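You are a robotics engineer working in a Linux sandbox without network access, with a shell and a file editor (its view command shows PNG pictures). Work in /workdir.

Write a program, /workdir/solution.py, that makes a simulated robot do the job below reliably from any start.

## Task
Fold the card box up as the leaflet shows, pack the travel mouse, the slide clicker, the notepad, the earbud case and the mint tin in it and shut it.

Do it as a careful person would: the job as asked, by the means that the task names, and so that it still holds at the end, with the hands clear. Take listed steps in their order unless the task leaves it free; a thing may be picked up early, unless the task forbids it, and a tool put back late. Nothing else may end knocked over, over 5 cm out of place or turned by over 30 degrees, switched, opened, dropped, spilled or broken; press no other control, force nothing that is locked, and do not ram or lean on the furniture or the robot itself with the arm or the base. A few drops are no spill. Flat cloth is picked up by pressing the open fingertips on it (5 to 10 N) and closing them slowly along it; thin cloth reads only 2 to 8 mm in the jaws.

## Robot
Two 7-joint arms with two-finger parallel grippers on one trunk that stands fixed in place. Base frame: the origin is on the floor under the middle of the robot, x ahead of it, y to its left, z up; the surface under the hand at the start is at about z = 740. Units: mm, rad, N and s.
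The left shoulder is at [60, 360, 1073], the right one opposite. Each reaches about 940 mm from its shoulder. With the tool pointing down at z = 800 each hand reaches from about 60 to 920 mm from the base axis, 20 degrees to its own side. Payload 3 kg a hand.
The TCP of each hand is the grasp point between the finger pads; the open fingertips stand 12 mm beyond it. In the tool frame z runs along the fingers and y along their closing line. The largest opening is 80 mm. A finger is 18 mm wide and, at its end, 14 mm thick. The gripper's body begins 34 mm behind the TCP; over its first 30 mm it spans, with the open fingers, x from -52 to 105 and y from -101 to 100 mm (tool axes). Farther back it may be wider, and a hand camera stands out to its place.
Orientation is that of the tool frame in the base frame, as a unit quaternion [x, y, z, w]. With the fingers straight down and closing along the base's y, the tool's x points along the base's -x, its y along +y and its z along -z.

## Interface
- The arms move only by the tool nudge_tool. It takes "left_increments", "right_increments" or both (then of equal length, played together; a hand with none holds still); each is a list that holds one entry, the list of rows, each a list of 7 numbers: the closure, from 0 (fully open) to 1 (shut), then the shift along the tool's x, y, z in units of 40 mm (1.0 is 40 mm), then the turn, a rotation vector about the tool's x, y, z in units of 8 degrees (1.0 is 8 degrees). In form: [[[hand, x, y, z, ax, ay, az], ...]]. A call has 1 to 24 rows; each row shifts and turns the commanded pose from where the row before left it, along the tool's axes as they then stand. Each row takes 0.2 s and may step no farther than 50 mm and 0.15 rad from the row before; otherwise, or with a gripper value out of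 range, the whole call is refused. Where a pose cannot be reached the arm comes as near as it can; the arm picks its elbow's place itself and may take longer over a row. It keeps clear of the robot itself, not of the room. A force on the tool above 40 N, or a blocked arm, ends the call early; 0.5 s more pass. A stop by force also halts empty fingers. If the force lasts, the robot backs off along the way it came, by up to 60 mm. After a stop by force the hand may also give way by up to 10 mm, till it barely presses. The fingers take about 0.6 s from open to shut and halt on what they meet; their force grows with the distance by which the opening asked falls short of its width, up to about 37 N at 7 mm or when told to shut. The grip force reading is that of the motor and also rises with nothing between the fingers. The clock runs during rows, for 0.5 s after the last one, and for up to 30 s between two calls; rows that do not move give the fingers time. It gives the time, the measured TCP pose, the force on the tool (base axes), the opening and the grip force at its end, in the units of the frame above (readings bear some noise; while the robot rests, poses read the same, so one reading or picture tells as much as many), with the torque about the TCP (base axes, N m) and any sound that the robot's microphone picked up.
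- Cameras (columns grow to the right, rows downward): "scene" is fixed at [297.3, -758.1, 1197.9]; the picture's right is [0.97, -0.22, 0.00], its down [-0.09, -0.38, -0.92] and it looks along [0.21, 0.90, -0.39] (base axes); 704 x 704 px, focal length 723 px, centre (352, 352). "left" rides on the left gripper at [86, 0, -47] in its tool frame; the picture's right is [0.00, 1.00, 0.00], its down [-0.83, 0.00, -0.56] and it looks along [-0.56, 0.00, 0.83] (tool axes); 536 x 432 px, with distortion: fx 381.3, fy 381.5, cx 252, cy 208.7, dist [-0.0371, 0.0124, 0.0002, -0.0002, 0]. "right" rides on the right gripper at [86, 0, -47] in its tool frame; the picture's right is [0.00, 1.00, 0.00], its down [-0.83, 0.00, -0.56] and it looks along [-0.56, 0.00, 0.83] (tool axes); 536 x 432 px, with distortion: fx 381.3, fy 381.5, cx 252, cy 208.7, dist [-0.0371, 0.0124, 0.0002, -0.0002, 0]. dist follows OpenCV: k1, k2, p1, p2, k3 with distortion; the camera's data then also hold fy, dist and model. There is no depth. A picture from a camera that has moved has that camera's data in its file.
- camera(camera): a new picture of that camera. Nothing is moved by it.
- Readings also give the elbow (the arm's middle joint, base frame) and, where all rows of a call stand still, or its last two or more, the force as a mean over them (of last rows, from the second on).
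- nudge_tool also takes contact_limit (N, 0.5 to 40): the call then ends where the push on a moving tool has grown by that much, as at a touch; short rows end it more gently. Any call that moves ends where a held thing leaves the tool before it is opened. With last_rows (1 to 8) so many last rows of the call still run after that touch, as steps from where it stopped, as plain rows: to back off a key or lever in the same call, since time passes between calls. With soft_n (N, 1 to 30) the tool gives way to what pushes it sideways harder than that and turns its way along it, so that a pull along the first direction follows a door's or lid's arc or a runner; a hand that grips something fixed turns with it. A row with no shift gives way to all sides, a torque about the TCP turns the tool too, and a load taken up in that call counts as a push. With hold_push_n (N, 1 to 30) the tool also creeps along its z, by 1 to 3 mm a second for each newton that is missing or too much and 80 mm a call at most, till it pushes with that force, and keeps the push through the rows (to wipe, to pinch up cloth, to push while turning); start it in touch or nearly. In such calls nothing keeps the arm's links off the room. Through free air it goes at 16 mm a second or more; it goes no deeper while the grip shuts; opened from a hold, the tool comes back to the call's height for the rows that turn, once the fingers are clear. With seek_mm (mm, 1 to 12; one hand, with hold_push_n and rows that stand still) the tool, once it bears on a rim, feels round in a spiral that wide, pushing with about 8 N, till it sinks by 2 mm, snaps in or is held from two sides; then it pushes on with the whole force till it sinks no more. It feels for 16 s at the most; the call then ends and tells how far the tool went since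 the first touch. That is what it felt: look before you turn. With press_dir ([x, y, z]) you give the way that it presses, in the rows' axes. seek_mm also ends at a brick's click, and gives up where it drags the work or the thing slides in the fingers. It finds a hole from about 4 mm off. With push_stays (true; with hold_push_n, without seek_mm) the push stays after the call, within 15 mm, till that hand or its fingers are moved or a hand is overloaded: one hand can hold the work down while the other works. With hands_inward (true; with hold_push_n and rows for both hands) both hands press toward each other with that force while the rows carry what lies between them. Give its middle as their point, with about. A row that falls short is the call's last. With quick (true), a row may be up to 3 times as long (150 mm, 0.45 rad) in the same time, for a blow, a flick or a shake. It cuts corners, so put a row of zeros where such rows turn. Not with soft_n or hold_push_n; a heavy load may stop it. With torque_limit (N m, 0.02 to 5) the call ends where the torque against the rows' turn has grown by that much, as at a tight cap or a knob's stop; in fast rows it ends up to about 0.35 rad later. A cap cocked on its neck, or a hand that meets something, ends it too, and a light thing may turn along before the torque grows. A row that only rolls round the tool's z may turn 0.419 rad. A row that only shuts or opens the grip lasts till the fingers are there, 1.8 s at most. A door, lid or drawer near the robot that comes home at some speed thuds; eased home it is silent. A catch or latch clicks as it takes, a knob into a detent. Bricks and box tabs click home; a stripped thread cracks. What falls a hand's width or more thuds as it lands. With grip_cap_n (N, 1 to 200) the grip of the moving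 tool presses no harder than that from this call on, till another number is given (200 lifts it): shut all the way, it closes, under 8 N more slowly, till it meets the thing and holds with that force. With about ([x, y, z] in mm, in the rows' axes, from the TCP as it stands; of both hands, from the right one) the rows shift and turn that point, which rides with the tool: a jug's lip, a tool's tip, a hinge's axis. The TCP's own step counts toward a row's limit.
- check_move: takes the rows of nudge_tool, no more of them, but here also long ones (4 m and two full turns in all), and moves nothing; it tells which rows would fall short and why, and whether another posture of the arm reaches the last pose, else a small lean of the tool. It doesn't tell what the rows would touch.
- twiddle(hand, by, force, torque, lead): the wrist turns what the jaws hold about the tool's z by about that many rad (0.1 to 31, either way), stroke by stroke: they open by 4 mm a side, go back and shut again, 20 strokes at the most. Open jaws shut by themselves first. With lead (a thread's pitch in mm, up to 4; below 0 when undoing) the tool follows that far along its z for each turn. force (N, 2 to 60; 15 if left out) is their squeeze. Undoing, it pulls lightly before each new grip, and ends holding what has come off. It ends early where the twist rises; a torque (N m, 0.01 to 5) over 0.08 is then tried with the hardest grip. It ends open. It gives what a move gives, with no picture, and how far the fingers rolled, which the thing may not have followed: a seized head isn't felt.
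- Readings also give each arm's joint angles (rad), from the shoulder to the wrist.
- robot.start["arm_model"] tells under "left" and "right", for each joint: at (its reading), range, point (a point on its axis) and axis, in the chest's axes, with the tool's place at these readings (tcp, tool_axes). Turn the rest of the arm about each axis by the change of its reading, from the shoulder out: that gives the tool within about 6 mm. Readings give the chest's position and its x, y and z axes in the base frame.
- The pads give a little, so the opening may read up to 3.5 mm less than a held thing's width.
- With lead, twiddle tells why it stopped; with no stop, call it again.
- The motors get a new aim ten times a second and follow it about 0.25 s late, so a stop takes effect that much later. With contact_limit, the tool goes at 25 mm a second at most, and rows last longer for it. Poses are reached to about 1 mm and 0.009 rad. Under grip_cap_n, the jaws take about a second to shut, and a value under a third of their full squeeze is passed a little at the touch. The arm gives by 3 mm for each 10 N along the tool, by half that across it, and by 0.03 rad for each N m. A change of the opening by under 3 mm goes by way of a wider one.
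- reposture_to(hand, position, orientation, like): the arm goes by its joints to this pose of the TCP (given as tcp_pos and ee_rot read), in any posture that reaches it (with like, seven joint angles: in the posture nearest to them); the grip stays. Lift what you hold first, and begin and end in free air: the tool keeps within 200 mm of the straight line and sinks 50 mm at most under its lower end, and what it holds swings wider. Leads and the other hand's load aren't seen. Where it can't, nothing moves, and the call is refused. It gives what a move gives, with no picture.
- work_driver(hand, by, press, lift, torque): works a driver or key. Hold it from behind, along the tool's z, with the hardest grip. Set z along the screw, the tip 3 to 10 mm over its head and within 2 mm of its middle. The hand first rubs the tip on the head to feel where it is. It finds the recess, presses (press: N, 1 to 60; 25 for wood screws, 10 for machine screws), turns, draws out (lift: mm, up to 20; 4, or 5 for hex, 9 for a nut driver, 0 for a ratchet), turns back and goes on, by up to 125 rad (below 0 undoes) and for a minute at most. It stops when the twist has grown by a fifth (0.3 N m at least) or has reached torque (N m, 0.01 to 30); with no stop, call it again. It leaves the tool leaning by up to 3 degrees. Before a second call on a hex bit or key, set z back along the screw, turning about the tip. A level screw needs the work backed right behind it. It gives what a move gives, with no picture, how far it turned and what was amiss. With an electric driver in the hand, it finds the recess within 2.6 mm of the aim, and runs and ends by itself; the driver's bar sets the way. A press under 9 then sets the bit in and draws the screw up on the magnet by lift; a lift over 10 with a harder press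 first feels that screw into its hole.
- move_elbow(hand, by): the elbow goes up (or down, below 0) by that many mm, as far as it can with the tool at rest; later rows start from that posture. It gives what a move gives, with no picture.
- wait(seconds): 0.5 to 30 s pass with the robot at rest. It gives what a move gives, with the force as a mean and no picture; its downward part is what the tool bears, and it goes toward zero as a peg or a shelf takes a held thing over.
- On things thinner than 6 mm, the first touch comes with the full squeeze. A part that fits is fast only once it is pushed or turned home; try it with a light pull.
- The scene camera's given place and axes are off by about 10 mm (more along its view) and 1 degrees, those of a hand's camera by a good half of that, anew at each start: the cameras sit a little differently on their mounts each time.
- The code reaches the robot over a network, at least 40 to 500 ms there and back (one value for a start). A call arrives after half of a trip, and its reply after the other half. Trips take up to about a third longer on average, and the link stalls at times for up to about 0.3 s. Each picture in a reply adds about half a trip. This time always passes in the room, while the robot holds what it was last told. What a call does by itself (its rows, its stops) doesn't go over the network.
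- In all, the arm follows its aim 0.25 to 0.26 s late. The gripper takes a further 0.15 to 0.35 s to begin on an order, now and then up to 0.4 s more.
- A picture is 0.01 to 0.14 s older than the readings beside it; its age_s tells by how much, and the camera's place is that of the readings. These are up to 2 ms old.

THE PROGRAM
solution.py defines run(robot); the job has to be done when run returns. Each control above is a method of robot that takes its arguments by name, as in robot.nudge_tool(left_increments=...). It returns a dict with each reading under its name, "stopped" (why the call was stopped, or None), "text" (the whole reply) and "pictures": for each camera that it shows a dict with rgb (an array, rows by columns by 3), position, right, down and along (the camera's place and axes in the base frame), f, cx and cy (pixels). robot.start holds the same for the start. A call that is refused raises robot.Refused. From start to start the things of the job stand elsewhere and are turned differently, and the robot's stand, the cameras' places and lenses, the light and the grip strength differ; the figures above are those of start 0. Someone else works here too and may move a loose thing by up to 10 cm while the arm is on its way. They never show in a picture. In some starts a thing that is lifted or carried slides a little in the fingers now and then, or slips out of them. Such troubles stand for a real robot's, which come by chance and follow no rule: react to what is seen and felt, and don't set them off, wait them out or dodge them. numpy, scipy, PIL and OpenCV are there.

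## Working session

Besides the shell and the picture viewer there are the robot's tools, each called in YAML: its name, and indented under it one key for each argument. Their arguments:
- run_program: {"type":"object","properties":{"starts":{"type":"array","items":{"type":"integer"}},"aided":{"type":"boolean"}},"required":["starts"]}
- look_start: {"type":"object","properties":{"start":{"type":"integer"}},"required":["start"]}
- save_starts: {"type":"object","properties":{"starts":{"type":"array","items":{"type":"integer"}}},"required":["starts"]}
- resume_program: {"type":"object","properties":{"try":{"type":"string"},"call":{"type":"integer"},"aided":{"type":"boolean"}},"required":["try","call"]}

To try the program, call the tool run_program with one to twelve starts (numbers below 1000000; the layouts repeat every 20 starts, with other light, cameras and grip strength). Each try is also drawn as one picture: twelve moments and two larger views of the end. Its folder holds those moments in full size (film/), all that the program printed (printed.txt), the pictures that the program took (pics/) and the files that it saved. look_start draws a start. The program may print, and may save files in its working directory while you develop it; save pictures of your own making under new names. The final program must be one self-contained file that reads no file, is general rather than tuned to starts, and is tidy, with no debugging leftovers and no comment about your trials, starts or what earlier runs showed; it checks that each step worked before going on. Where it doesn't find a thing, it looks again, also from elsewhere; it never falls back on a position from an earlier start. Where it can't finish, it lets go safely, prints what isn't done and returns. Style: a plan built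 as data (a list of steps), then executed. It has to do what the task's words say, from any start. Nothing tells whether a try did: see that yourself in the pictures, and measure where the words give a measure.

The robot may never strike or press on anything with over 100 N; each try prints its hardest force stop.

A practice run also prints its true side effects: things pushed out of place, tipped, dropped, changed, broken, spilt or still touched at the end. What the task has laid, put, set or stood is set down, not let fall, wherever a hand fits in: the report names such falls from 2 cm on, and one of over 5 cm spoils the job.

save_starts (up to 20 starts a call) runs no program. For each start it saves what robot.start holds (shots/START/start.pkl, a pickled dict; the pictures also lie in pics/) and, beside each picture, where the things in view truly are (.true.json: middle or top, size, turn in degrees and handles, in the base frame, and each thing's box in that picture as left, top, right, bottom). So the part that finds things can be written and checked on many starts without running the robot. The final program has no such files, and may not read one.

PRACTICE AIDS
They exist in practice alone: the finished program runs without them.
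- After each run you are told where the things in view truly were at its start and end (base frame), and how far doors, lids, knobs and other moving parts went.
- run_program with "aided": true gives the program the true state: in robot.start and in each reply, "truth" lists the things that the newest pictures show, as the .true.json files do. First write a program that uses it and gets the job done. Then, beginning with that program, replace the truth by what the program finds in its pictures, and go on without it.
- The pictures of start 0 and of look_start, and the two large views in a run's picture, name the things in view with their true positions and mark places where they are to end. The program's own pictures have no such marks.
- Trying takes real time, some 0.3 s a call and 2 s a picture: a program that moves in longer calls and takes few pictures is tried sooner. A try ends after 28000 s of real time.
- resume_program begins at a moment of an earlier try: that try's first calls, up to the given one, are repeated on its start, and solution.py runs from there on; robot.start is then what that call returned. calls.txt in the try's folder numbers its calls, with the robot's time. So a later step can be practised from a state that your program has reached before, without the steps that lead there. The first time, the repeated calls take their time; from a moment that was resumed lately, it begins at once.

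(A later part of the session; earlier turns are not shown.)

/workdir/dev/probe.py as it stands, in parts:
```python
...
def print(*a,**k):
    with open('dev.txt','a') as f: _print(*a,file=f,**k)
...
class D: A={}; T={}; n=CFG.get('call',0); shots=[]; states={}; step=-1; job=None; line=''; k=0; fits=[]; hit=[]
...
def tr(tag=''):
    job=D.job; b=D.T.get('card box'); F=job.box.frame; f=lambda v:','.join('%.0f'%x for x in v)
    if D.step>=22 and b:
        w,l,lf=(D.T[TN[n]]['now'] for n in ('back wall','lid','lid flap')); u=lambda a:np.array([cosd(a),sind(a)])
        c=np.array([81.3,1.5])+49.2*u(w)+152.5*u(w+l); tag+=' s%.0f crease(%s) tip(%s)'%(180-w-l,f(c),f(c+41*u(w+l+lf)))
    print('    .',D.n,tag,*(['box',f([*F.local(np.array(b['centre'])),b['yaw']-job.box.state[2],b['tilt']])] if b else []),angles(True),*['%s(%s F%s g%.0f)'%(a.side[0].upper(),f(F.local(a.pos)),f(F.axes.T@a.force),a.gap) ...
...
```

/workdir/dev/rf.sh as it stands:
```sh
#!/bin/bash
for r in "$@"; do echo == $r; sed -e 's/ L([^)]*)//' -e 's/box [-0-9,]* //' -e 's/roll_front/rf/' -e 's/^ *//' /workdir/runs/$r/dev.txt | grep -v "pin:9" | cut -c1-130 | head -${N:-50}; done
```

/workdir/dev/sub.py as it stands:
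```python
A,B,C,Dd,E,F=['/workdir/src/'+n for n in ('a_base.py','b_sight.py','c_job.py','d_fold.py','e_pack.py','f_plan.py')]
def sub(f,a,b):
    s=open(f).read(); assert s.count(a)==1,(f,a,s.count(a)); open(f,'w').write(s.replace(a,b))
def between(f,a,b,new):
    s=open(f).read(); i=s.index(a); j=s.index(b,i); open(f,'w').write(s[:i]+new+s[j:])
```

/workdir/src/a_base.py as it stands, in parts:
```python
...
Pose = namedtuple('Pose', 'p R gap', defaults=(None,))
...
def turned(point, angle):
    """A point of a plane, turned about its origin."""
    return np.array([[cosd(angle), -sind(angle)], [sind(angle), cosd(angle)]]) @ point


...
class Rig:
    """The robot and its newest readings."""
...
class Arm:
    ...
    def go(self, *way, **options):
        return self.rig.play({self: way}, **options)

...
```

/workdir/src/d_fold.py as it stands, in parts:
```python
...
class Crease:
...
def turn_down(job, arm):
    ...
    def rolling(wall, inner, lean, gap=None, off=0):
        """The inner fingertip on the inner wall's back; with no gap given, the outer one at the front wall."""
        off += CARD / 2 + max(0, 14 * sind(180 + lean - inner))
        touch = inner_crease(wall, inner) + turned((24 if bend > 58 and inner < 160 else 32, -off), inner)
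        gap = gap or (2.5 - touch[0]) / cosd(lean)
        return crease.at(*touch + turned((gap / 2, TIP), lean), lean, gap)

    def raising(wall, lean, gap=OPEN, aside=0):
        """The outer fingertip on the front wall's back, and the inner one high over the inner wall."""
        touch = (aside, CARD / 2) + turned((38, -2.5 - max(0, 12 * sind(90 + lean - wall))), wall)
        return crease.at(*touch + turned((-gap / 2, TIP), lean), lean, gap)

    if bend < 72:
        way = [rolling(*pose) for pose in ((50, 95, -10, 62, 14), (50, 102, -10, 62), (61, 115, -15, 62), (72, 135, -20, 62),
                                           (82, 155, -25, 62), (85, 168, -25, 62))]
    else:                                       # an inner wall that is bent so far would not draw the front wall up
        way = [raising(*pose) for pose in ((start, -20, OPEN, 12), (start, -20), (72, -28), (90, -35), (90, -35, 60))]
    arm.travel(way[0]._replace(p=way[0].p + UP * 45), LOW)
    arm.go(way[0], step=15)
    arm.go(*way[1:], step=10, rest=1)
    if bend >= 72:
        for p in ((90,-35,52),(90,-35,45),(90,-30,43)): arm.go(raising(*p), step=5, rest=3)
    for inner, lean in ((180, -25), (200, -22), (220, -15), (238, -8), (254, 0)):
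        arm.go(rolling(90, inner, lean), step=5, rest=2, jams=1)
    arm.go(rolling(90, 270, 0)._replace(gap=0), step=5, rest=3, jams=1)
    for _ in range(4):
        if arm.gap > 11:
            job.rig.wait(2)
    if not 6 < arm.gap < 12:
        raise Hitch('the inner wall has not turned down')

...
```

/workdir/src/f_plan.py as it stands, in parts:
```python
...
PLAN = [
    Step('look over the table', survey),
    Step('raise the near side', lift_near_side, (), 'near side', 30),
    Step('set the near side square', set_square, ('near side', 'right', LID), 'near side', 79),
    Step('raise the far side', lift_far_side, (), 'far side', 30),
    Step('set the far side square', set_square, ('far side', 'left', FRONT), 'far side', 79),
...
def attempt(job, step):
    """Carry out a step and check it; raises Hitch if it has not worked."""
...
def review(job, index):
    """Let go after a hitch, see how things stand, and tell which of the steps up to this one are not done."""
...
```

View /workdir/pics/ends_091.png

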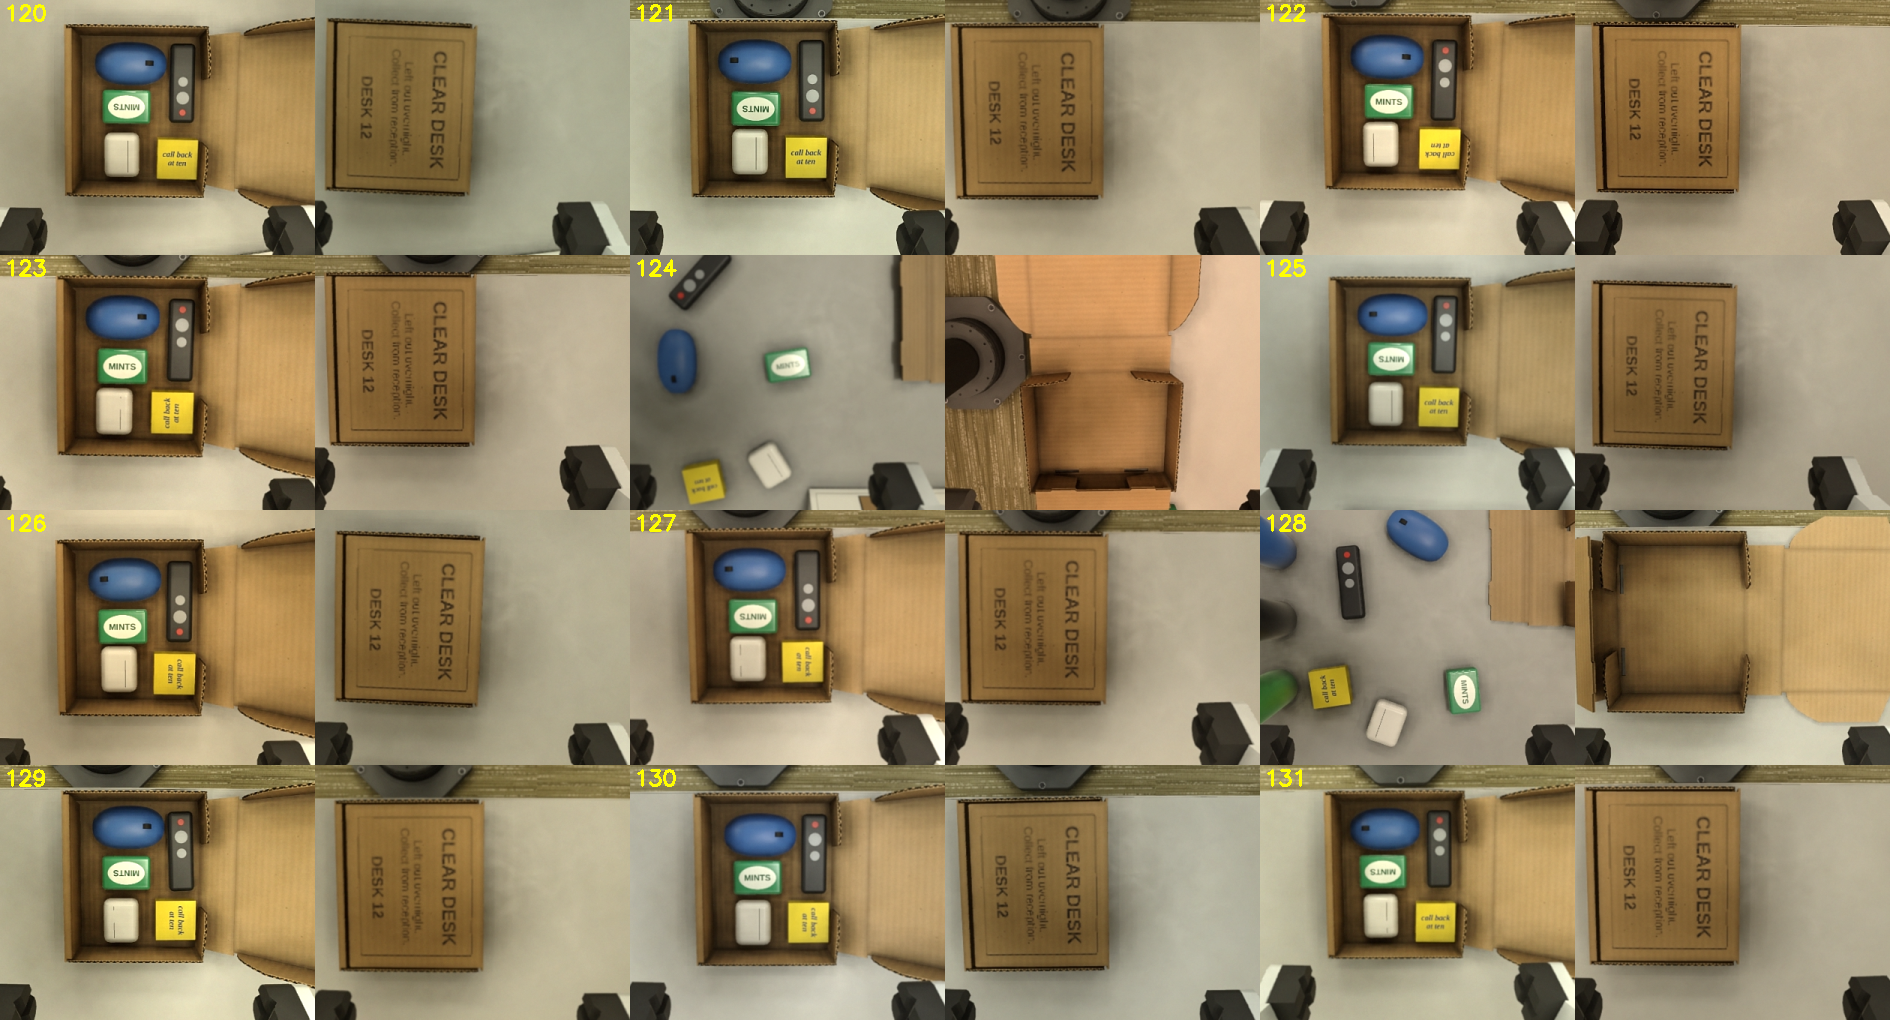

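```bash
cd /workdir && N=60 dev/rf.sh 104_start128; cat runs/091_start128/printed.txt; cat runs/092_start128/dev.txt | head -60 | cut -c1-200
```

```text
== 104_start128
. 224 start FW90 wt30 iw118 ns86 nfe90 nbe85 fs86 ffe86 fbe85 R(1,-73,41 F0,1,0 g22)
. 226 clear_hands:1896 FW52 wt14 iw71 nfe86 R(1,-76,90 F-0,0,0 g22)
. 227 clear_hands:1896 iw68 R(1,-76,90 F-1,-0,-1 g22)
see#0  0.79 0.94 0.79 0.79 0.97 0.70 moved [0 2 0] FW=52 (51) | 
[10] 18.108879427944313 96.84361878451952
10 roll the inner wall in call 233 t=560 box [468 115   0]
. 234 rf:1309 
. 239 rf:1311 
. 240 turn_down:1291  R(-0,-92,94 F-0,0,1 g80)
. 241 turn_down:1292  R(-0,-86,55 F0,0,1 g80)
. 242 turn_down:1293 FW89 nfe89 ffe89 R(0,-64,71 F0,-3,0 g60)
. 243 turn_down:1295  R(1,-67,67 F-1,-2,-0 g53)
. 244 turn_down:1295  R(1,-71,65 F1,-2,-0 g45)
. 245 turn_down:1295 iw70 R(0,-70,64 F0,-3,0 g44)
. 246 turn_down:1297 iw74 R(0,-68,62 F-1,-2,0 g44)
! 247 turn_down:1297 row 5 (right hand): the held thing left the tool; the commanded 
. 247 turn_down:1297 FW82 wt10 iw57 R(1,-71,51 F-1,-5,1 g40)
. 248 turn_down:1297 FW84 R(1,-69,49 F2,-4,0 g41)
. 249 turn_down:1297 FW79 iw69 R(1,-71,44 F-1,-7,6 g36)
. 250 turn_down:1297 FW77 wt2 iw89 nfe88 ffe88 R(1,-74,41 F-1,-9,10 g32)
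. 251 turn_down:1297 iw98 R(1,-75,38 F-2,-9,11 g30)
. 252 turn_down:1298 FW69 wt4 iw106 R(1,-81,34 F-0,-10,8 g27)
HITCH 256 [('rf', 1312), ('turn_down', 1303)]
. 256   R(1,-81,34 F0,-11,6 g28)
the inner wall has not turned down
end t=610 real 66 table 740.1 FW69 wt4 iw106 ns85 nfe87 nbe85 fs85 ffe87 fbe84
roll the inner wall in: stopped in row 3 (right hand): the force on the tool passed its limit at 40 N (the readings are from after the stop); the commanded pose is now the measured one
roll the inner wall in: stopped in row 2 (right hand): the force on the tool passed its limit at 48 N (the readings are from after the stop); the commanded pose is now the measured one
roll the inner wall in: stopped in row 3 (right hand): the force on the tool passed its limit at 43 N (the readings are from after the stop); the commanded pose is now the measured one
roll the inner wall in: stopped in row 13 (right hand): the force on the tool passed its limit at 40 N (the readings are from after the stop); the commanded pose is now the measured one
roll the inner wall in: stopped in row 3 (right hand): the force on the tool passed its limit at 40 N (the readings are from after the stop); the commanded pose is now the measured one
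roll the inner wall in: stopped in row 4 (right hand): the force on the tool passed its limit at 42 N (the readings are from after the stop); the commanded pose is now the measured one
roll the inner wall in: stopped in row 2 (right hand): the force on the tool passed its limit at 46 N (the readings are from after the stop); the commanded pose is now the measured one
Not done: roll the inner wall in; raise the far wing; set the far wing square; raise the near wing; set the near wing square; raise the flap of the lid; raise the back wall; pack the travel mouse; pack the slide clicker; pack the notepad; pack the earbud case; pack the mint tin; shut the lid; press the lid and the front home
0 look over the table call 0 t=0
  table 740.3 edge 349.0 -0.0 leaf [716.2 236. ] rolls 3 fit 0.97 things err 1.9
1 raise the near side call 28 t=50 box [493 181 -15]
  see#11  0.99 moved [0 0 0] | 
  see#12  0.98 moved [ 7  2 -4] | 
  see#13  0.98 moved [ 1  2 -1] | 
  see#14  0.96 0.87 0.96 0.96 moved [-2  3  1] ns=51 (50) | ns50
2 set the near side square call 78 t=163 box [455 160   1]
  see#15  0.93 0.70 0.72 0.93 moved [9 2 2] ns=84 (83) | ns83
3 raise the far side call 92 t=203 box [464 162   3]
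  see#16  0.91 0.88 0.91 0.72 moved [3 1 0] fs=50 (50) | fs50
4 set the far side square call 113 t=249 box [460 158   0]
  see#17  0.80 0.65 0.80 0.80 moved [-2  0  0] fs=87 (86) | fs86 ffe-9 fbe-9
5 turn the far back ear in call 126 t=287 box [458 158   0]
  see#18  0.86 moved [2 1 0] | fbe86
6 turn the far front ear in call 141 t=323 box [460 159   0]
  see#19  0.88 moved [ 3 -1  0] | ffe86
7 turn the near front ear in call 156 t=361 box [463 157   0]
  see#20  0.90 moved [-1 -1  0] | nfe86
8 turn the near back ear in call 173 t=404 box [462 156   0]
  see#21  0.95 moved [-1  2  0] | nbe85
9 raise the front wall call 189 t=442 box [462 158   0]
  see#23  0.98 0.98 0.70 0.98 0.70 0.74 moved [4 2 0] FW=52 (48) | FW48 wt12 iw34
10 roll the inner wall in call 224 t=524 box [475 113   0]
    . 225 roll_front:1262 box -1,1,2,0,0  L(0,241,42 F-1,0,0 g80)
    . 226 pin:979 box -1,1,2,0,0  L(0,239,18 F-0,0,0 g80)
    . 227 pin:980 box 0,1,1,0,0  L(1,239,15 F-3,1,12 g80)
    . 228 pin:981 box 0,1,1,0,0  L(1,239,15 F-5,2,18 g80)
    . 229 pin:981 box 0,1,1,0,0  L(1,239,15 F-6,-2,20 g80)
    . 230 pin:981 box 0,1,1,0,0  L(1,239,15 F-4,-2,23 g80)
    . 231 roll_front:1264 box 0,1,1,0,0  L(1,239,15 F-5,-0,23 g80)
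    . 233 roll_front:1277 box 0,1,2,0,0  L(1,239,15 F-4,-1,23 g80) R(2,-174,86 F-0,1,0 g62)
    . 234 roll_front:1279 box 0,1,1,0,0 FW90 wt21 iw54 nfe91 ffe90 L(1,239,15 F-5,-1,22 g80) R(2,-87,63 F-0,-0,2 g62)
    . 235 roll_front:1282 box 0,1,1,0,0 wt26 iw60 nfe93 ffe94 L(1,239,15 F-4,-1,22 g80) R(1,-73,61 F0,-3,3 g43)
    . 236 roll_front:1282 box 0,1,1,0,0 wt30 iw78 ffe90 L(1,239,15 F-4,-1,23 g80) R(2,-71,51 F0,1,4 g42)
    . 237 roll_front:1282 box 0,1,1,0,0 iw96 nfe89 L(1,239,15 F-4,-1,23 g80) R(2,-71,46 F1,3,5 g36)
    . 238 roll_front:1282 box 0,1,2,0,0 iw109 L(1,239,15 F-5,-0,23 g80) R(2,-71,42 F-1,5,7 g28)
    . 239 roll_front:1282 box 0,1,2,0,0 wt37 iw116 L(1,239,15 F-4,-1,24 g80) R(2,-72,40 F-1,7,9 g21)
    . 240 roll_front:1283 box 0,1,2,0,0 wt54 iw124 L(1,239,15 F-4,-2,23 g80) R(2,-78,35 F1,6,4 g9)
    . 241 roll_front:1289 box 0,1,2,0,0 wt58 iw121 l2 L(1,239,15 F-4,-2,22 g80) R(2,-78,35 F2,7,4 g9)
    . 242 roll_front:1293 box 0,1,2,0,0 wt60 L(1,239,15 F-5,-1,26 g80) R(2,-78,34 F-3,3,13 g9)
    . 243 roll_front:1293 box 0,1,2,0,0 iw119 L(1,239,15 F-5,-0,25 g80) R(3,-78,31 F-2,0,16 g9)
    . 244 roll_front:1293 box 0,1,2,0,0  L(1,239,15 F-5,-1,26 g80) R(3,-78,27 F0,2,15 g9)
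    . 245 roll_front:1293 box 0,1,2,0,0  L(1,239,15 F-5,-1,25 g80) R(3,-78,22 F0,3,13 g9)
    . 246 roll_front:1293 box 0,1,2,0,0 wt62 L(1,239,15 F-4,-0,25 g80) R(3,-78,20 F-6,-0,26 g9)
    . 247 roll_front:1293 box 0,1,2,0,0 wt64 iw116 L(1,239,15 F-4,-0,24 g80) R(3,-78,20 F-5,-2,28 g9)
    . 248 roll_front:1293 box 0,1,2,0,0 wt66 iw113 L(1,239,15 F-4,-0,25 g80) R(3,-78,20 F-4,-2,29 g9)
    . 249 roll_front:1293 box 0,1,2,0,0 wt69 iw111 L(1,239,15 F-4,-2,26 g80) R(3,-78,20 F-4,-2,31 g9)
    . 250 roll_front:1293 box 0,1,2,0,0 wt74 iw107 L(1,239,15 F-4,-1,25 g80) R(3,-78,19 F-4,-3,32 g9)
    . 251 roll_front:1293 box 0,1,2,0,1 wt80 iw101 L(1,239,15 F-3,-1,24 g80) R(4,-78,19 F-5,-3,35 g9)
   ! 252 wait:144  heard: click, click
    . 254 roll_front:1297 box 1,1,2,0,0 wt86 iw95 L(1,239,15 F-4,-1,25 g80) R(5,-78,18 F3,4,14 g9)
    . 255 roll_front:1298 box 0,1,2,0,0  L(1,239,15 F-4,-0,25 g80) R(4,-78,18 F-1,-1,-0 g36)
    . 256 roll_front:1299 box 0,1,2,0,0  L(1,239,15 F-3,-0,23 g80) R(1,-81,81 F0,0,-1 g36)
    . 257 roll_front:1300 box 0,1,2,0,0  L(0,239,48 F1,0,0 g80) R(1,-81,80 F0,-0,0 g36)
  see#24  0.98 0.78 0.81 0.72 0.87 0.98 moved [1 0 0] FW=90 (89) | ns89 fs89
end t=608 real 566 table 740.1 FW89 wt85 iw94 ns89 nfe90 nbe84 fs89 ffe90 fbe85
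```

```bash
cd /workdir && grep -n "PANELS" -A22 src/b_sight.py | head -70; cat dev/tail.py | head -120
```

```text
352:PANELS = blank_panels()
353:FOLD = {name: k + 3 for k, name in enumerate(PANELS) if k}
354-
355-
356-class Box(Shape):
357-    """The card box at any stage of folding."""
358-
359-    size = 360.0
360-
361-    def __init__(self, x, y, table):
362-        super().__init__('card', [x, y, 0, table] + [0] * len(FOLD))
363-
364-    def __getitem__(self, panel):
365-        return self.state[FOLD[panel]]
366-
367-    def __setitem__(self, panel, angle):
368-        self.state[FOLD[panel]] = angle
369-
370-    def parts(self, state):
371-        frames = {'floor': super().parts(state)[0]}
372-        for name, k in FOLD.items():
373:            panel = PANELS[name]
374-            axis = vec(panel.out[1], -panel.out[0])
375-            frames[name] = frames[panel.parent].tipped(axis, panel.crease + UP * CARD / 2, state[k])
376-        return list(frames.values())
377-
378-    def faces(self, eye):
379-        """A lying panel is outlined by its near face; a standing one, whose cut edge shows, by its far face."""
380-        return [np.array([(x, y, CARD * ((frame.local(eye)[2] > CARD / 2) == (abs(frame.axes[2, 2]) > 0.75)))
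381-                          for x, y in panel.outline])
382:                for frame, panel in zip(self.parts(self.state), PANELS.values())]
383-
384-    def ear_angle(self, view, name):
385-        """The angle at which an ear's top edge lies on a speckled line, as the cut flutes show."""
386-        green = view.sharp[..., 1]
387-        speckle = cv2.GaussianBlur(np.abs(np.log(green / cv2.medianBlur(green, 5))), (0, 0), 1.0)
388:        top = np.c_[np.linspace(*PANELS[name].outline[-2:], 32)[:24], np.full(24, CARD / 2)]
389-        state, merits = self.state.copy(), {}
390-        for angle in range(-20, 130, 2):
391-            state[FOLD[name]] = angle
392:            frame = self.parts(state)[list(PANELS).index(name)]
393-            merits[angle] = np.median(view.sample(speckle, view.project(frame.point(top))))
394-        return max(merits, key=merits.get)
395-
396-    def lid_angle(self, view):
397-        """The angle of a lid that is nearly shut, with every other fold taken as square."""
398-        shut, fits = Box(0, 0, 0), []
399-        spread = np.r_[5, 5, 2, 0, [25 * (name == 'lid') for name in FOLD]]
400-        for angle in (74, 82, 90):
401-            shut.state = np.r_[self.state[:4], [angle if name == 'lid' else 90 for name in FOLD]]
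402-            fits.append((shut.fit([view], spread).share, shut['lid']))
403-        return max(fits)[1]
404-
405-
406-# ---------------------------------------------------------------- the table
407-
408-LEAFLET = vec(193, 420, 265)     # its depth, width and height as it leans
409-MAP_CORNER, MAP_CELLS, MAP_CELL = np.array([120.0, -600.0]), (470, 680), 2.0
410-
411-
412-def along_lines(steps, slope):
413-    """Shear a map so that its lines x = x0 + slope * y become rows."""
414-    shifts = np.round(slope * (MAP_CORNER[1] / MAP_CELL + np.arange(steps.shape[1]))).astype(int)


# ======== DEV
import pickle, base64, time, traceback
np.set_printoptions(precision=1, suppress=True, linewidth=220)
_print=print
def print(*a,**k):
    with open('dev.txt','a') as f: _print(*a,file=f,**k)
TN={n:'card box '+n.replace('near','left').replace('far','right').replace('wing','lid wing') for n in FOLD}
AB={n:''.join(w[0] for w in n.split()).replace('fw','FW' if n=='front wall' else 'fw') for n in FOLD}
def _dump(o):
    if isinstance(o,(Lens,Frame,Shape)): return ('@',type(o).__name__,_dump(o.__dict__))
    if isinstance(o,dict): return {k:_dump(v) for k,v in o.items()}
    if type(o) is list: return [_dump(v) for v in o]
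    return o
def _load(o):
    if type(o) is tuple and len(o)==3 and isinstance(o[0],str) and o[0]=='@':
        x=object.__new__(globals()[o[1]]); x.__dict__.update(_load(o[2]))
        if isinstance(x,Solid) and len(x.state)==4: x.state=np.r_[x.state,0,0]
        return x
    if isinstance(o,dict): return {k:_load(v) for k,v in o.items()}
    if type(o) is list: return [_load(v) for v in o]
    return o
class D: A={}; T={}; n=CFG.get('call',0); shots=[]; states={}; step=-1; job=None; line=''; k=0; fits=[]; hit=[]
def _note(r):
    for t in r.get('truth') or []: D.T[t['name']]=t
def _state(job): return pickle.loads(pickle.dumps(dict(job=_dump({k:v for k,v in job.__dict__.items() if k not in ('rig','left','right','blank_views')}),aims=[tuple(a.aim) for a in (job.left,job.right)],call=D.n,T=dict(D.T))))
def angles(changed=False):
    A={n:D.T[t]['now'] for n,t in TN.items() if t in D.T}; old=D.A; D.A={n:a if abs(a-old.get(n,0))>1.5 else old.get(n,0) for n,a in A.items()}
    return ' '.join('%s%.0f'%(AB[n],a) for n,a in A.items() if abs(a-old.get(n,0)*changed)>1.5)
def where(): 
    f=[x for x in traceback.extract_stack() if x.name not in ('_call','call','play','go','shift','grip','where','travel','press','_fit','fit_box')]
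    return '%s:%d'%(f[-1].name,f[-1].lineno)
def tr(tag=''):
    job=D.job; b=D.T.get('card box'); F=job.box.frame; f=lambda v:','.join('%.0f'%x for x in v)
    if D.step>=22 and b:
        w,l,lf=(D.T[TN[n]]['now'] for n in ('back wall','lid','lid flap')); u=lambda a:np.array([cosd(a),sind(a)])
        c=np.array([81.3,1.5])+49.2*u(w)+152.5*u(w+l); tag+=' s%.0f crease(%s) tip(%s)'%(180-w-l,f(c),f(c+41*u(w+l+lf)))
    print('    .',D.n,tag,*(['box',f([*F.local(np.array(b['centre'])),b['yaw']-job.box.state[2],b['tilt']])] if b else []),angles(True),*['%s(%s F%s g%.0f)'%(a.side[0].upper(),f(F.local(a.pos)),f(F.axes.T@a.force),a.gap) for a in (job.left,job.right) if a.pos[2]<job.table+200])
_call0=Rig.call
def _call(s,control,**k):
    D.n+=1
    try: r=_call0(s,control,**k)
    except Hitch as e: print('   !',D.n,where(),str(e)[:150]); raise
    _note(r); t=r['text']
    if control!='camera': open('log.txt','a').write('%d %d %.0f %s %s | %s | %s\n'%(D.step,D.n,s.last['t'],control[:6],where(),*(' '.join([str(a.pos.round().tolist()),str(a.reading('joint angles').round(1).tolist()),'F'+str(a.force.round().tolist()),'g%.1f'%a.gap]).replace('.0,',',').replace('.0]',']').replace(', ',',') for a in (s.left,s.right))))
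    x=re.findall(r'out of reach.*?(\(row.*)',t)+re.findall('heard: .*',t)
    if (r['stopped'] and not ('contact_limit' in k and 'changed by' in r['stopped'])) or x: print('   !',D.n,where(),(r['stopped'] or '')[11:75],*[y[:90] for y in x])
    if D.step in CFG.get('trace',()) and control=='nudge_tool' and min(a.pos[2] for a in (s.left,s.right) if a.side+'_increments' in k)<D.job.table+CFG.get('below',110): tr(where())
    if D.n==CFG.get('fault'): raise Hitch('injected')
    return r
Rig.call=_call
_view0=Job.view
def _view(s,arm):
    v=_view0(s,arm); pic=dict(v.camera); pic['png']=cv2.imencode('.png',pic.pop('rgb'))[1]
    D.shots.append(dict(tag='%d/%d %s'%(D.step,D.n,arm.side[0]),side=arm.side,pic=pic,hands=[(a.pos,a.ori,a.gap) for a in (arm,s.other(arm))],truth=dict(D.T),state=_state(s)['job'])); return v
Job.view=_view
_sfit0=Shape.fit
def _sfit(s,*a,**k):
    f=_sfit0(s,*a,**k)
    if isinstance(s,Box): D.fit=f; D.fits.append(f.share)
    return f
Shape.fit=_sfit
_fit0=Job.fit_box
def _fit(s,view,panel=None):
    before=s.box.state.copy(); D.fits=[]; ok=_fit0(s,view,panel); b=D.T.get('card box'); st=s.box.state; sh=[f for f in D.fits]
    err=st[:3]-[*b['centre'][:2],b['yaw']] if b else np.zeros(3); n=panel
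    print('  see#%d'%(len(D.shots)-1),'' if ok else 'FAILED',*['%.2f'%x for x in sh],'moved',(st[:3]-before[:3]).round().astype(int),*(['ERR',err] if np.abs(err).max()>2 else []),*(['%s=%.0f'%(AB[n],s.box[n]),'(%.0f)'%D.T[TN[n]]['now'] if TN[n] in D.T else ''] if n else []),'|',angles(True)); return ok
Job.fit_box=_fit
_st0=see_thing
def see_thing(job,name,view):
    s=job.things[name]; b=s.state.copy(); ok=_st0(job,name,view); t=D.T.get(name); inb=job.is_in_box(s.frame.origin)
    if not ok or name not in job.packed or t and np.abs(s.state[:2]-t['centre'][:2]).max()>3:
        print('  thing#%d'%(len(D.shots)-1),name,'' if ok else 'FAILED','%.2f'%D.share,'moved',(s.state-b)[:3],*(['err',s.state[:2]-t['centre'][:2],'tilt',t['tilt'],'z',t['centre'][2]] if t else []),*(['in box',job.box.frame.local(s.frame.origin)[:2]] if inb else []))
    return ok
_se0=Solid.settle
def _se(s,*a,**k): D.share=_se0(s,*a,**k); return D.share
Solid.settle=_se
_dc0=draw_clear
def draw_clear(job,name):
    b=job.things[name].state.copy(); _dc0(job,name); print('  drawn clear',name,(job.things[name].state-b)[:2])
_at0=attempt
class Done(BaseException): pass
def attempt(job,step):
    k=PLAN.index(step); D.step=k
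    if not job.hitches: D.states[k]=_state(job)
    if k>CFG.get('last',99): raise Done
    print(k,step.title,'call',D.n,'t=%.0f'%job.rig.last['t'],*(['box',job.box.state[:3].round().astype(int)] if job.box else []))
    try: _at0(job,step)
    except Hitch as e:
        D.hit.append(k); print('HITCH',D.n,[(f.name,f.lineno) for f in traceback.extract_tb(e.__traceback__)][2:5]); job.box and tr()
        if not CFG.get('retry',1): print(e); raise Done
        raise
    except Exception: _print('BUG',traceback.format_exc()[-700:]); raise Done
    if k==0: print('  table %.1f edge %.1f'%(job.table,job.edge.origin[0]),job.edge.axes[1,0].round(3),'leaf',job.leaflet.origin[:2],'rolls',len(job.rolls),'fit %.2f'%D.fit.share,'things err',max([np.abs(s.state[:2]-D.T[n]['centre'][:2]).max().round(1) for n,s in job.things.items() if n in D.T]+[0]))
def run(robot):
    job=D.job=Job(robot); _note(robot.start); t0=time.time()
    if CFG.get('moments'):
        m=min(CFG['moments'],key=lambda m:abs(m['t']-robot.start['t'])); CFG.update({**m,'first':CFG.get('first',m['first'])}); D.n=m['call']
        if 'more' in CFG: CFG['last']=CFG['first']+CFG['more']
        st=pickle.loads(base64.b64decode(CFG['state'])); job.__dict__.update(_load(st['job'])); D.T={**st['T'],**D.T}
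        job.left.aim,job.right.aim=(Pose(*a) for a in st['aims'])
    try:
        if 'extra' in globals(): extra(job)
        else:
            undone=execute(job,CFG.get('first',0)); clear_hands(job); print('UNDONE',[s.title for s in undone[:1]]); D.line='UNDONE %s'%[s.title for s in undone[:1]]
    except Done: pass
    except Exception: _print(traceback.format_exc()[-700:])
    print('end t=%.0f real %.0f table %.1f'%(job.rig.last['t'],time.time()-t0,job.table),angles())
    _print(D.line,'step',D.step,'hitches',D.hit)
    pickle.dump(D.shots,open('shots.pkl','wb')); pickle.dump(D.states,open('states.pkl','wb'))
```

```bash
cd /workdir && ls runs/104_start128 runs/104_start128/film runs/104_start128/pics; N=40 dev/rf.sh 103_start128; sed -n 215,240p runs/091_start128/calls.txt | cut -c1-260
```

```text
runs/104_start128:
calls.txt
dev.txt
film
film.png
log.txt
pics
printed.txt
shots.pkl
solution.py
states.pkl

runs/104_start128/film:
00_541s.png
01_541s.png
02_570s.png
03_570s.png
04_570s.png
05_570s.png
06_601s.png
07_601s.png
08_601s.png
09_601s.png
10_610s.png
11_610s.png

runs/104_start128/pics:
291_left.json
291_left.png
== 103_start128
. 224 start FW90 wt30 iw118 ns86 nfe90 nbe85 fs86 ffe86 fbe85 R(1,-73,41 F0,1,0 g22)
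. 226 clear_hands:1894 FW52 wt14 iw71 nfe86 R(1,-76,90 F-0,0,0 g22)
. 227 clear_hands:1894 iw68 R(1,-76,90 F-1,-0,-1 g22)
see#0  0.77 0.91 0.77 0.92 0.95 0.72 moved [0 2 0] FW=52 (51) | 
[10] 18.110119335873954 97.87010564556475
10 roll the inner wall in call 233 t=560 box [468 115   0]
. 234 rf:1307 
. 240 rf:1309 
. 241 turn_down:1291  R(-0,-88,96 F-0,1,0 g80)
. 242 turn_down:1292  R(-2,-89,53 F-0,-0,0 g80)
. 243 turn_down:1293 FW85 nfe89 ffe89 R(-0,-69,67 F-0,-3,0 g56)
! 244 turn_down:1295 row 3 (left hand): the force on the tool passed its limit at 40 
. 244 turn_down:1295 FW55 wt12 iw102 l2 nfe84 ffe86 R(-1,-68,63 F-2,2,-0 g46)
. 245 turn_down:1295  R(0,-71,62 F0,1,-1 g46)
. 246 turn_down:1295  R(0,-71,62 F0,1,1 g46)
. 247 turn_down:1295  R(0,-71,62 F-0,0,-1 g46)
. 248 turn_down:1295 iw107 ns89 nfe87 ffe88 R(0,-70,56 F-1,5,-1 g45)
. 249 turn_down:1295 FW57 l0 R(0,-70,51 F-2,5,8 g45)
. 250 turn_down:1295 nfe91 ffe92 R(1,-69,50 F-5,6,18 g46)
. 251 turn_down:1295 nfe94 ffe94 R(1,-68,48 F-6,9,24 g47)
. 252 turn_down:1295 wt14 bw-2 ns90 nfe91 ffe91 R(1,-69,46 F-4,11,24 g47)
. 253 turn_down:1296 l2 nfe88 ffe88 R(2,-70,46 F-4,19,25 g47)
HITCH 257 [('rf', 1310), ('turn_down', 1301)]
. 257   R(2,-71,45 F-3,15,24 g47)
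the inner wall has not turned down
end t=609 real 71 table 740.1 FW56 wt14 iw107 ns91 nfe88 nbe85 fs86 ffe88 fbe84
215 505.0 s nudge_tool
216 507.8 s reposture_to
217 511.9 s nudge_tool
218 512.9 s reposture_to
219 513.3 s camera
220 517.8 s nudge_tool
221 518.9 s nudge_tool
222 520.9 s nudge_tool
223 522.8 s nudge_tool
224 524.4 s nudge_tool
225 526.1 s nudge_tool
226 528.3 s nudge_tool
227 529.7 s nudge_tool
228 533.0 s nudge_tool
229 535.0 s nudge_tool
230 537.4 s nudge_tool
231 539.0 s nudge_tool
232 540.7 s nudge_tool
233 542.0 s nudge_tool
234 543.8 s wait
235 546.6 s nudge_tool
236 547.6 s nudge_tool
237 549.7 s nudge_tool
238 552.8 s nudge_tool
239 554.4 s reposture_to
240 558.4 s nudge_tool
```

```bash
cd /workdir && sed -n 315,352p src/b_sight.py; python3 - <<'E'
from PIL import Image
import glob
fs=['runs/104_start128/film/'+n for n in ('00_541s.png','02_570s.png','06_601s.png','11_610s.png')]
ims=[Image.open(f).convert('RGB') for f in fs]; print([i.size for i in ims])
p=Image.open('runs/104_start128/pics/291_left.png').convert('RGB')
W=sum(i.size[0] for i in ims[2:])+p.size[0]*2
out=Image.new('RGB',(W,max(ims[0].size[1],p.size[1]*2)))
x=0
for i in ims[2:]: out.paste(i,(x,0)); x+=i.size[0]
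out.paste(p.resize((p.size[0]*2,p.size[1]*2)),(x,0)); out.thumbnail((1800,900)); out.save('pics/t104.png')
E
```

```text
# ---------------------------------------------------------------- the blank

Panel = namedtuple('Panel', 'parent crease out length outline')


def mirrored(half):
    return half + [(-x, y) for x, y in half[::-1]]


def blank_panels():
    """The blank as it lies flat: each panel's parent, a point of its crease, its direction, length and outline."""
    panels = {
        'floor': Panel(None, None, None, None, mirrored([(96.5, -81.5), (96.5, 81.3)])),
        'front wall': Panel('floor', vec(0, -81.5), -EY, 49.9, mirrored([(98, -131.4), (98, -81.5)])),
        'wall top': Panel('front wall', vec(0, -131.4), -EY, 6.0, mirrored([(93.7, -137.4), (94, -131.4)])),
        'inner wall': Panel('wall top', vec(0, -137.4), -EY, 48.1, mirrored(
            [(35.4, -184.3), (37.4, -187.3), (68.4, -187.3), (71, -184.3), (90.8, -184.3), (93.6, -137.4)])),
        'back wall': Panel('floor', vec(0, 81.3), EY, 49.2, mirrored([(96, 81.3), (96, 130.5)])),
        'lid': Panel('back wall', vec(0, 130.5), EY, 152.5, mirrored([(92.7, 130.5), (92.7, 284)])),
        'lid flap': Panel('lid', vec(0, 283), EY, 40.0, mirrored([(87.2, 283.7), (75.3, 324.6)])),
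    }
    for name, s in (('near', -1), ('far', 1)):
        for part, parent, crease, out, length, outline in (
                ('side', 'floor', (96.5, 0), s * EX, 48.5, [(96.5, -79.8), (145.2, -79.8), (145.2, 79.8), (96.5, 79.8)]),
                ('front ear', name + ' side', (96.5, -79.8), -EY, 58.0,
                 [(99.5, -79.8), (99.5, -138.1), (133.3, -138.1), (143.3, -118.1), (143.3, -79.8)]),
                ('back ear', name + ' side', (96.5, 79.8), EY, 55.0,
                 [(99.5, 79.8), (99.5, 134.7), (133.3, 134.7), (143.3, 115), (143.3, 79.8)]),
                ('wing', 'lid', (92.5, 215), s * EX, 40.5,
                 [(92.5, 136.7), (100.3, 138.5), (108.6, 144.2), (116.2, 152.6), (124.9, 166.2), (132.7, 182.4),
                  (132.8, 261.1), (92.5, 277)])):
            panels[f'{name} {part}'] = Panel(parent, vec(s * crease[0], crease[1]), out, length,
                                             [(s * x, y) for x, y in outline])
    return panels


PANELS = blank_panels()
[(640, 400), (640, 400), (640, 400), (640, 400)]
```

View /workdir/pics/t104.png

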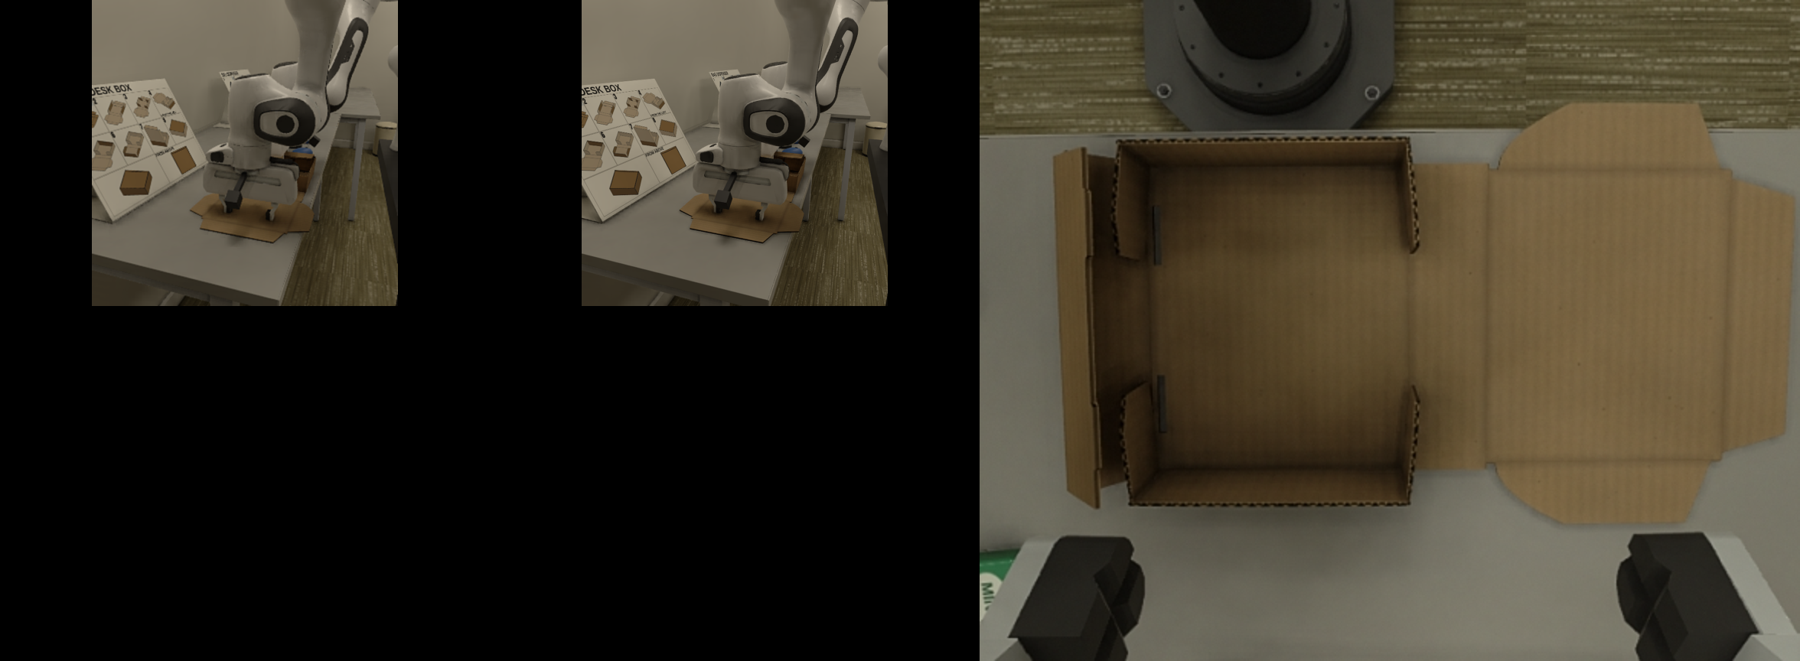

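```bash
cd /workdir && cut -c1-170 runs/104_start128/dev.txt | sed -n 8,40p; echo; cut -c1-170 runs/103_start128/dev.txt | sed -n 8,24p; grep -n "^10 " runs/104_start128/log.txt | cut -c1-250 | sed -n 1,3p
```

```text
    . 235 pin:989 box -0,1,2,0,0  L(-1,240,18 F1,0,-0 g80)
    . 236 pin:990 box -0,1,1,0,0  L(-1,241,15 F-4,-3,16 g80)
    . 237 pin:991 box -0,1,1,0,0  L(-1,241,15 F-6,-2,21 g80)
    . 238 pin:991 box -0,1,1,0,0  L(-1,241,15 F-6,-3,24 g80)
    . 239 roll_front:1311 box -0,1,1,0,0  L(-1,241,15 F-5,-1,24 g80)
    . 240 turn_down:1291 box -0,1,2,0,0  L(-1,241,15 F-6,-3,24 g80) R(-0,-92,94 F-0,0,1 g80)
    . 241 turn_down:1292 box -0,1,1,0,0  L(-0,241,15 F-7,-1,25 g80) R(-0,-86,55 F0,0,1 g80)
    . 242 turn_down:1293 box -0,1,3,0,1 FW89 nfe89 ffe89 L(-0,241,15 F-6,-2,24 g80) R(0,-64,71 F0,-3,0 g60)
    . 243 turn_down:1295 box -0,1,3,0,1  L(-0,241,15 F-5,-1,24 g80) R(1,-67,67 F-1,-2,-0 g53)
    . 244 turn_down:1295 box -0,1,3,0,1  L(-0,241,15 F-4,-1,24 g80) R(1,-71,65 F1,-2,-0 g45)
    . 245 turn_down:1295 box -0,1,2,0,1 iw70 L(-0,241,15 F-4,-1,23 g80) R(0,-70,64 F0,-3,0 g44)
    . 246 turn_down:1297 box -0,1,2,0,0 iw74 L(-0,241,15 F-5,-2,24 g80) R(0,-68,62 F-1,-2,0 g44)
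   ! 247 turn_down:1297 row 5 (right hand): the held thing left the tool; the commanded 
    . 247 turn_down:1297 box 1,2,2,0,0 FW82 wt10 iw57 L(0,242,15 F-3,1,24 g80) R(1,-71,51 F-1,-5,1 g40)
    . 248 turn_down:1297 box 1,2,2,0,0 FW84 L(0,242,15 F-3,0,23 g80) R(1,-69,49 F2,-4,0 g41)
    . 249 turn_down:1297 box 1,3,1,0,0 FW79 iw69 L(0,243,15 F-2,3,22 g80) R(1,-71,44 F-1,-7,6 g36)
    . 250 turn_down:1297 box 1,3,1,0,0 FW77 wt2 iw89 nfe88 ffe88 L(0,243,15 F-3,3,22 g80) R(1,-74,41 F-1,-9,10 g32)
    . 251 turn_down:1297 box 1,3,1,0,0 iw98 L(0,243,15 F-2,3,23 g80) R(1,-75,38 F-2,-9,11 g30)
    . 252 turn_down:1298 box 1,3,1,0,0 FW69 wt4 iw106 L(0,243,15 F-3,3,23 g80) R(1,-81,34 F-0,-10,8 g27)
HITCH 256 [('roll_front', 1312), ('turn_down', 1303)]
    . 256  box 1,3,1,0,0  L(0,243,15 F-2,2,23 g80) R(1,-81,34 F0,-11,6 g28)
the inner wall has not turned down
end t=610 real 66 table 740.1 FW69 wt4 iw106 ns85 nfe87 nbe85 fs85 ffe87 fbe84

    . 235 pin:989 box -0,1,2,0,0  L(-1,240,18 F0,-1,-0 g80)
    . 236 pin:990 box -0,1,1,0,0  L(-1,241,15 F-4,-0,17 g80)
    . 237 pin:991 box -0,1,1,0,0  L(-1,241,15 F-5,-2,18 g80)
    . 238 pin:991 box -0,1,1,0,0  L(-1,241,15 F-5,-3,21 g80)
    . 239 pin:991 box -0,1,1,0,0  L(-1,241,15 F-5,-3,24 g80)
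    . 240 roll_front:1309 box -0,1,1,0,0  L(-1,241,15 F-6,-2,24 g80)
    . 241 turn_down:1291 box -0,1,2,0,0  L(-1,241,15 F-7,-4,24 g80) R(-0,-88,96 F-0,1,0 g80)
    . 242 turn_down:1292 box -0,1,2,0,0  L(-1,241,15 F-5,-2,26 g80) R(-2,-89,53 F-0,-0,0 g80)
    . 243 turn_down:1293 box 1,1,2,0,1 FW85 nfe89 ffe89 L(-0,241,15 F-6,-1,24 g80) R(-0,-69,67 F-0,-3,0 g56)
   ! 244 turn_down:1295 row 3 (left hand): the force on the tool passed its limit at 40 
    . 244 turn_down:1295 box 1,20,7,-1,3 FW55 wt12 iw102 l2 nfe84 ffe86 L(-0,243,15 F0,1,0 g80) R(-1,-68,63 F-2,2,-0 g46)
    . 245 turn_down:1295 box 2,19,6,-1,2  L(1,241,15 F-3,1,17 g80) R(0,-71,62 F0,1,-1 g46)
    . 246 turn_down:1295 box 2,19,6,-1,2  L(1,241,15 F-4,1,19 g80) R(0,-71,62 F0,1,1 g46)
    . 247 turn_down:1295 box 2,19,6,-1,2  L(1,241,15 F-7,1,23 g80) R(0,-71,62 F-0,0,-1 g46)
    . 248 turn_down:1295 box 3,19,4,-1,1 iw107 ns89 nfe87 ffe88 L(1,241,15 F-5,-2,22 g80) R(0,-70,56 F-1,5,-1 g45)
    . 249 turn_down:1295 box 3,18,1,-1,0 FW57 l0 L(1,241,15 F-4,-1,22 g80) R(0,-70,51 F-2,5,8 g45)
    . 250 turn_down:1295 box 3,18,1,-1,0 nfe91 ffe92 L(1,241,15 F-4,-1,22 g80) R(1,-69,50 F-5,6,18 g46)
1:10 225 544 wait wait:149 | [469,352,755] [0,0.4,0,2.6,-0,0.1,-1.5] F[0,1,1] g80.0 | [470,40,781] [0.9,0.6,-0.1,2.1,0.2,0.4,0.6] F[1,-0,-0] g20.1
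2:10 226 546 nudge_ clear_hands:1896 | [469,352,755] [0,0.4,0,2.6,-0,0.1,-1.5] F[2,0,0] g80.0 | [469,37,831] [0.9,0.4,-0.1,2.2,0.2,0.5,0.6] F[-0,0,0] g22.4
3:10 227 548 nudge_ clear_hands:1896 | [469,352,805] [0,0.2,0,2.7,-0,0.2,-1.5] F[-0,1,-1] g80.0 | [469,37,830] [0.9,0.4,-0.1,2.2,0.2,0.5,0.6] F[-1,-0,-1] g22.4
```

```bash
cd /workdir && cat > dev/x.py <<'E'

def extra(job):
    left,right=job.left,job.right; D.step=10; D.A={}
    b=D.T['card box']
    for a in (left,right): a.aim=Pose(a.pos,a.ori,a.gap)
    job.box.state[:3]=*b['centre'][:2],b['yaw']; tr('start')
    c0=Rig.call
    def c(s,control,**k):
        r=c0(s,control,**k)
        if control=='nudge_tool' and 241<D.n<256:
            for n,p in r.get('pictures',{}).items():
                if n!='left': cv2.imwrite('x_%d_%s.png'%(D.n,n),p['rgb'][...,::-1])
        return r
    Rig.call=c
    print(review(job,10), job.box['wall top'], job.box['inner wall']); attempt(job,PLAN[10])
E
python3 - <<'E'
exec(open('/workdir/dev/sub.py').read())
sub(Dd,"""    if bend >= 72:
        for p in ((90,-35,52),(90,-35,45),(90,-30,43)): arm.go(raising(*p), step=5, rest=3)
""","")
sub(Dd,"turned((24 if bend > 58 and inner < 160 else 32, -off), inner)","turned((24 if bend > 58 and inner < 210 else 32, -off), inner)")
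sub(Dd,"(72, -28), (90, -35), (90, -35, 60))]","(72, -28), (90, -35), (90, -35, 60), (90, -40, 36))]")
E
python3 dev/build.py from=092_start128:10 last=10 trace=10 retry=0 extra=dev/x.py
```

```text
resume 092_start128 call 224 t 524.0
```

resume_program:
  try: "091_start128"
  call: 233
  aided: true

```text
start 128: the program ran to its end; ended at 648 s after 48 calls; force stops 1, the hardest at 40 N; side effects: none; picture: runs/105_start128/film.png
truly, at the start (base frame, mm): card box middle [492.0, 181.0, 741.0], turned -15.0 degrees; travel mouse middle [500.0, -95.0, 754.0], turned 150.0 degrees; card box inside top [493.0, 183.0, 743.0], turned -15.0 degrees; slide clicker middle [500.0, -222.0, 749.0], turned 95.0 degrees; notepad middle [641.0, -249.0, 750.0], turned -172.0 degrees; earbud case middle [691.0, -174.0, 751.0], turned 160.0 degrees; mint tin middle [647.0, -69.0, 749.0], turned 6.0 degrees; green bag roll middle [645.0, -325.0, 822.0], turned -90.0 degrees; black bag roll middle [550.0, -325.0, 822.0], turned -90.0 degrees; blue bag roll middle [455.0, -325.0, 822.0], turned -90.0 degrees; rod middle [550.0, -413.0, 760.0], turned -90.0 degrees; rod middle [550.0, -453.0, 760.0], turned -90.0 degrees; rod rest middle [550.0, -455.0, 751.0], turned 0.0 degrees; box leaflet middle [809.0, 270.0, 873.0], turned -93.0 degrees; rod middle [550.0, -493.0, 760.0], turned -90.0 degrees; card box right side middle [609.0, 151.0, 741.0], turned to 0.0 degrees (shut 90.0, open 0.0)
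truly, at the end (base frame, mm): card box middle [469.0, 117.0, 742.0], turned 0.0 degrees; travel mouse middle [435.0, -131.0, 754.0], turned 147.0 degrees; card box inside top [469.0, 118.0, 743.0], turned 0.0 degrees; slide clicker middle [500.0, -222.0, 749.0], turned 95.0 degrees; notepad middle [641.0, -249.0, 750.0], turned -172.0 degrees; earbud case middle [691.0, -174.0, 751.0], turned 160.0 degrees; mint tin middle [647.0, -69.0, 749.0], turned 6.0 degrees; blue bag roll middle [455.0, -325.0, 822.0], turned -90.0 degrees; black bag roll middle [550.0, -325.0, 822.0], turned -90.0 degrees; card box right back ear middle [538.0, 197.0, 767.0], turned to 84.4 degrees (shut 90.0, open 0.0); card box wall top middle [469.0, 38.0, 791.0], turned to 84.5 degrees (shut 90.0, open 0.0); card box right side middle [566.0, 116.0, 766.0], turned to 89.0 degrees (shut 90.0, open 0.0); card box left back ear middle [399.0, 197.0, 767.0], turned to 84.5 degrees (shut 90.0, open 0.0); card box back wall middle [469.0, 223.0, 742.0], turned to -0.3 degrees (shut 90.0, open 0.0); card box inner wall middle [469.0, 42.0, 767.0], turned to 94.6 degrees (shut 90.0, open 0.0); card box left side middle [372.0, 117.0, 766.0], turned to 89.0 degrees (shut 90.0, open 0.0)
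truly, parts that move: card box right side turns from 90 (shut) to 0 (open) degrees: 0 at the start, 0 to 89 on the way, 89 at the end; card box inner wall turns from 90 (shut) to 0 (open) degrees: 118.5 at the start, 68.3 to 124.7 on the way, 94.6 at the end; card box wall top turns from 90 (shut) to 0 (open) degrees: 30 at the start, 14.4 to 86.1 on the way, 84.5 at the end; card box front wall turns from 90 (shut) to 0 (open) degrees: 89.6 at the start, 51.1 to 90.6 on the way, 89.4 at the end; card box lid turns from 90 (shut) to 0 (open) degrees: 0.4 at the start, 0 to 1 on the way, 0.2 at the end; card box lid flap turns from 90 (shut) to 0 (open) degrees: 0.6 at the start, 0.6 to 0.6 on the way, 0.6 at the end; card box left front ear turns from 90 (shut) to 0 (open) degrees: 89.6 at the start, 85.7 to 90 on the way, 89.6 at the end; card box right lid wing turns from 90 (shut) to 0 (open) degrees: 1.3 at the start, 1.2 to 1.3 on the way, 1.2 at the end
 step 10 hitches []
```

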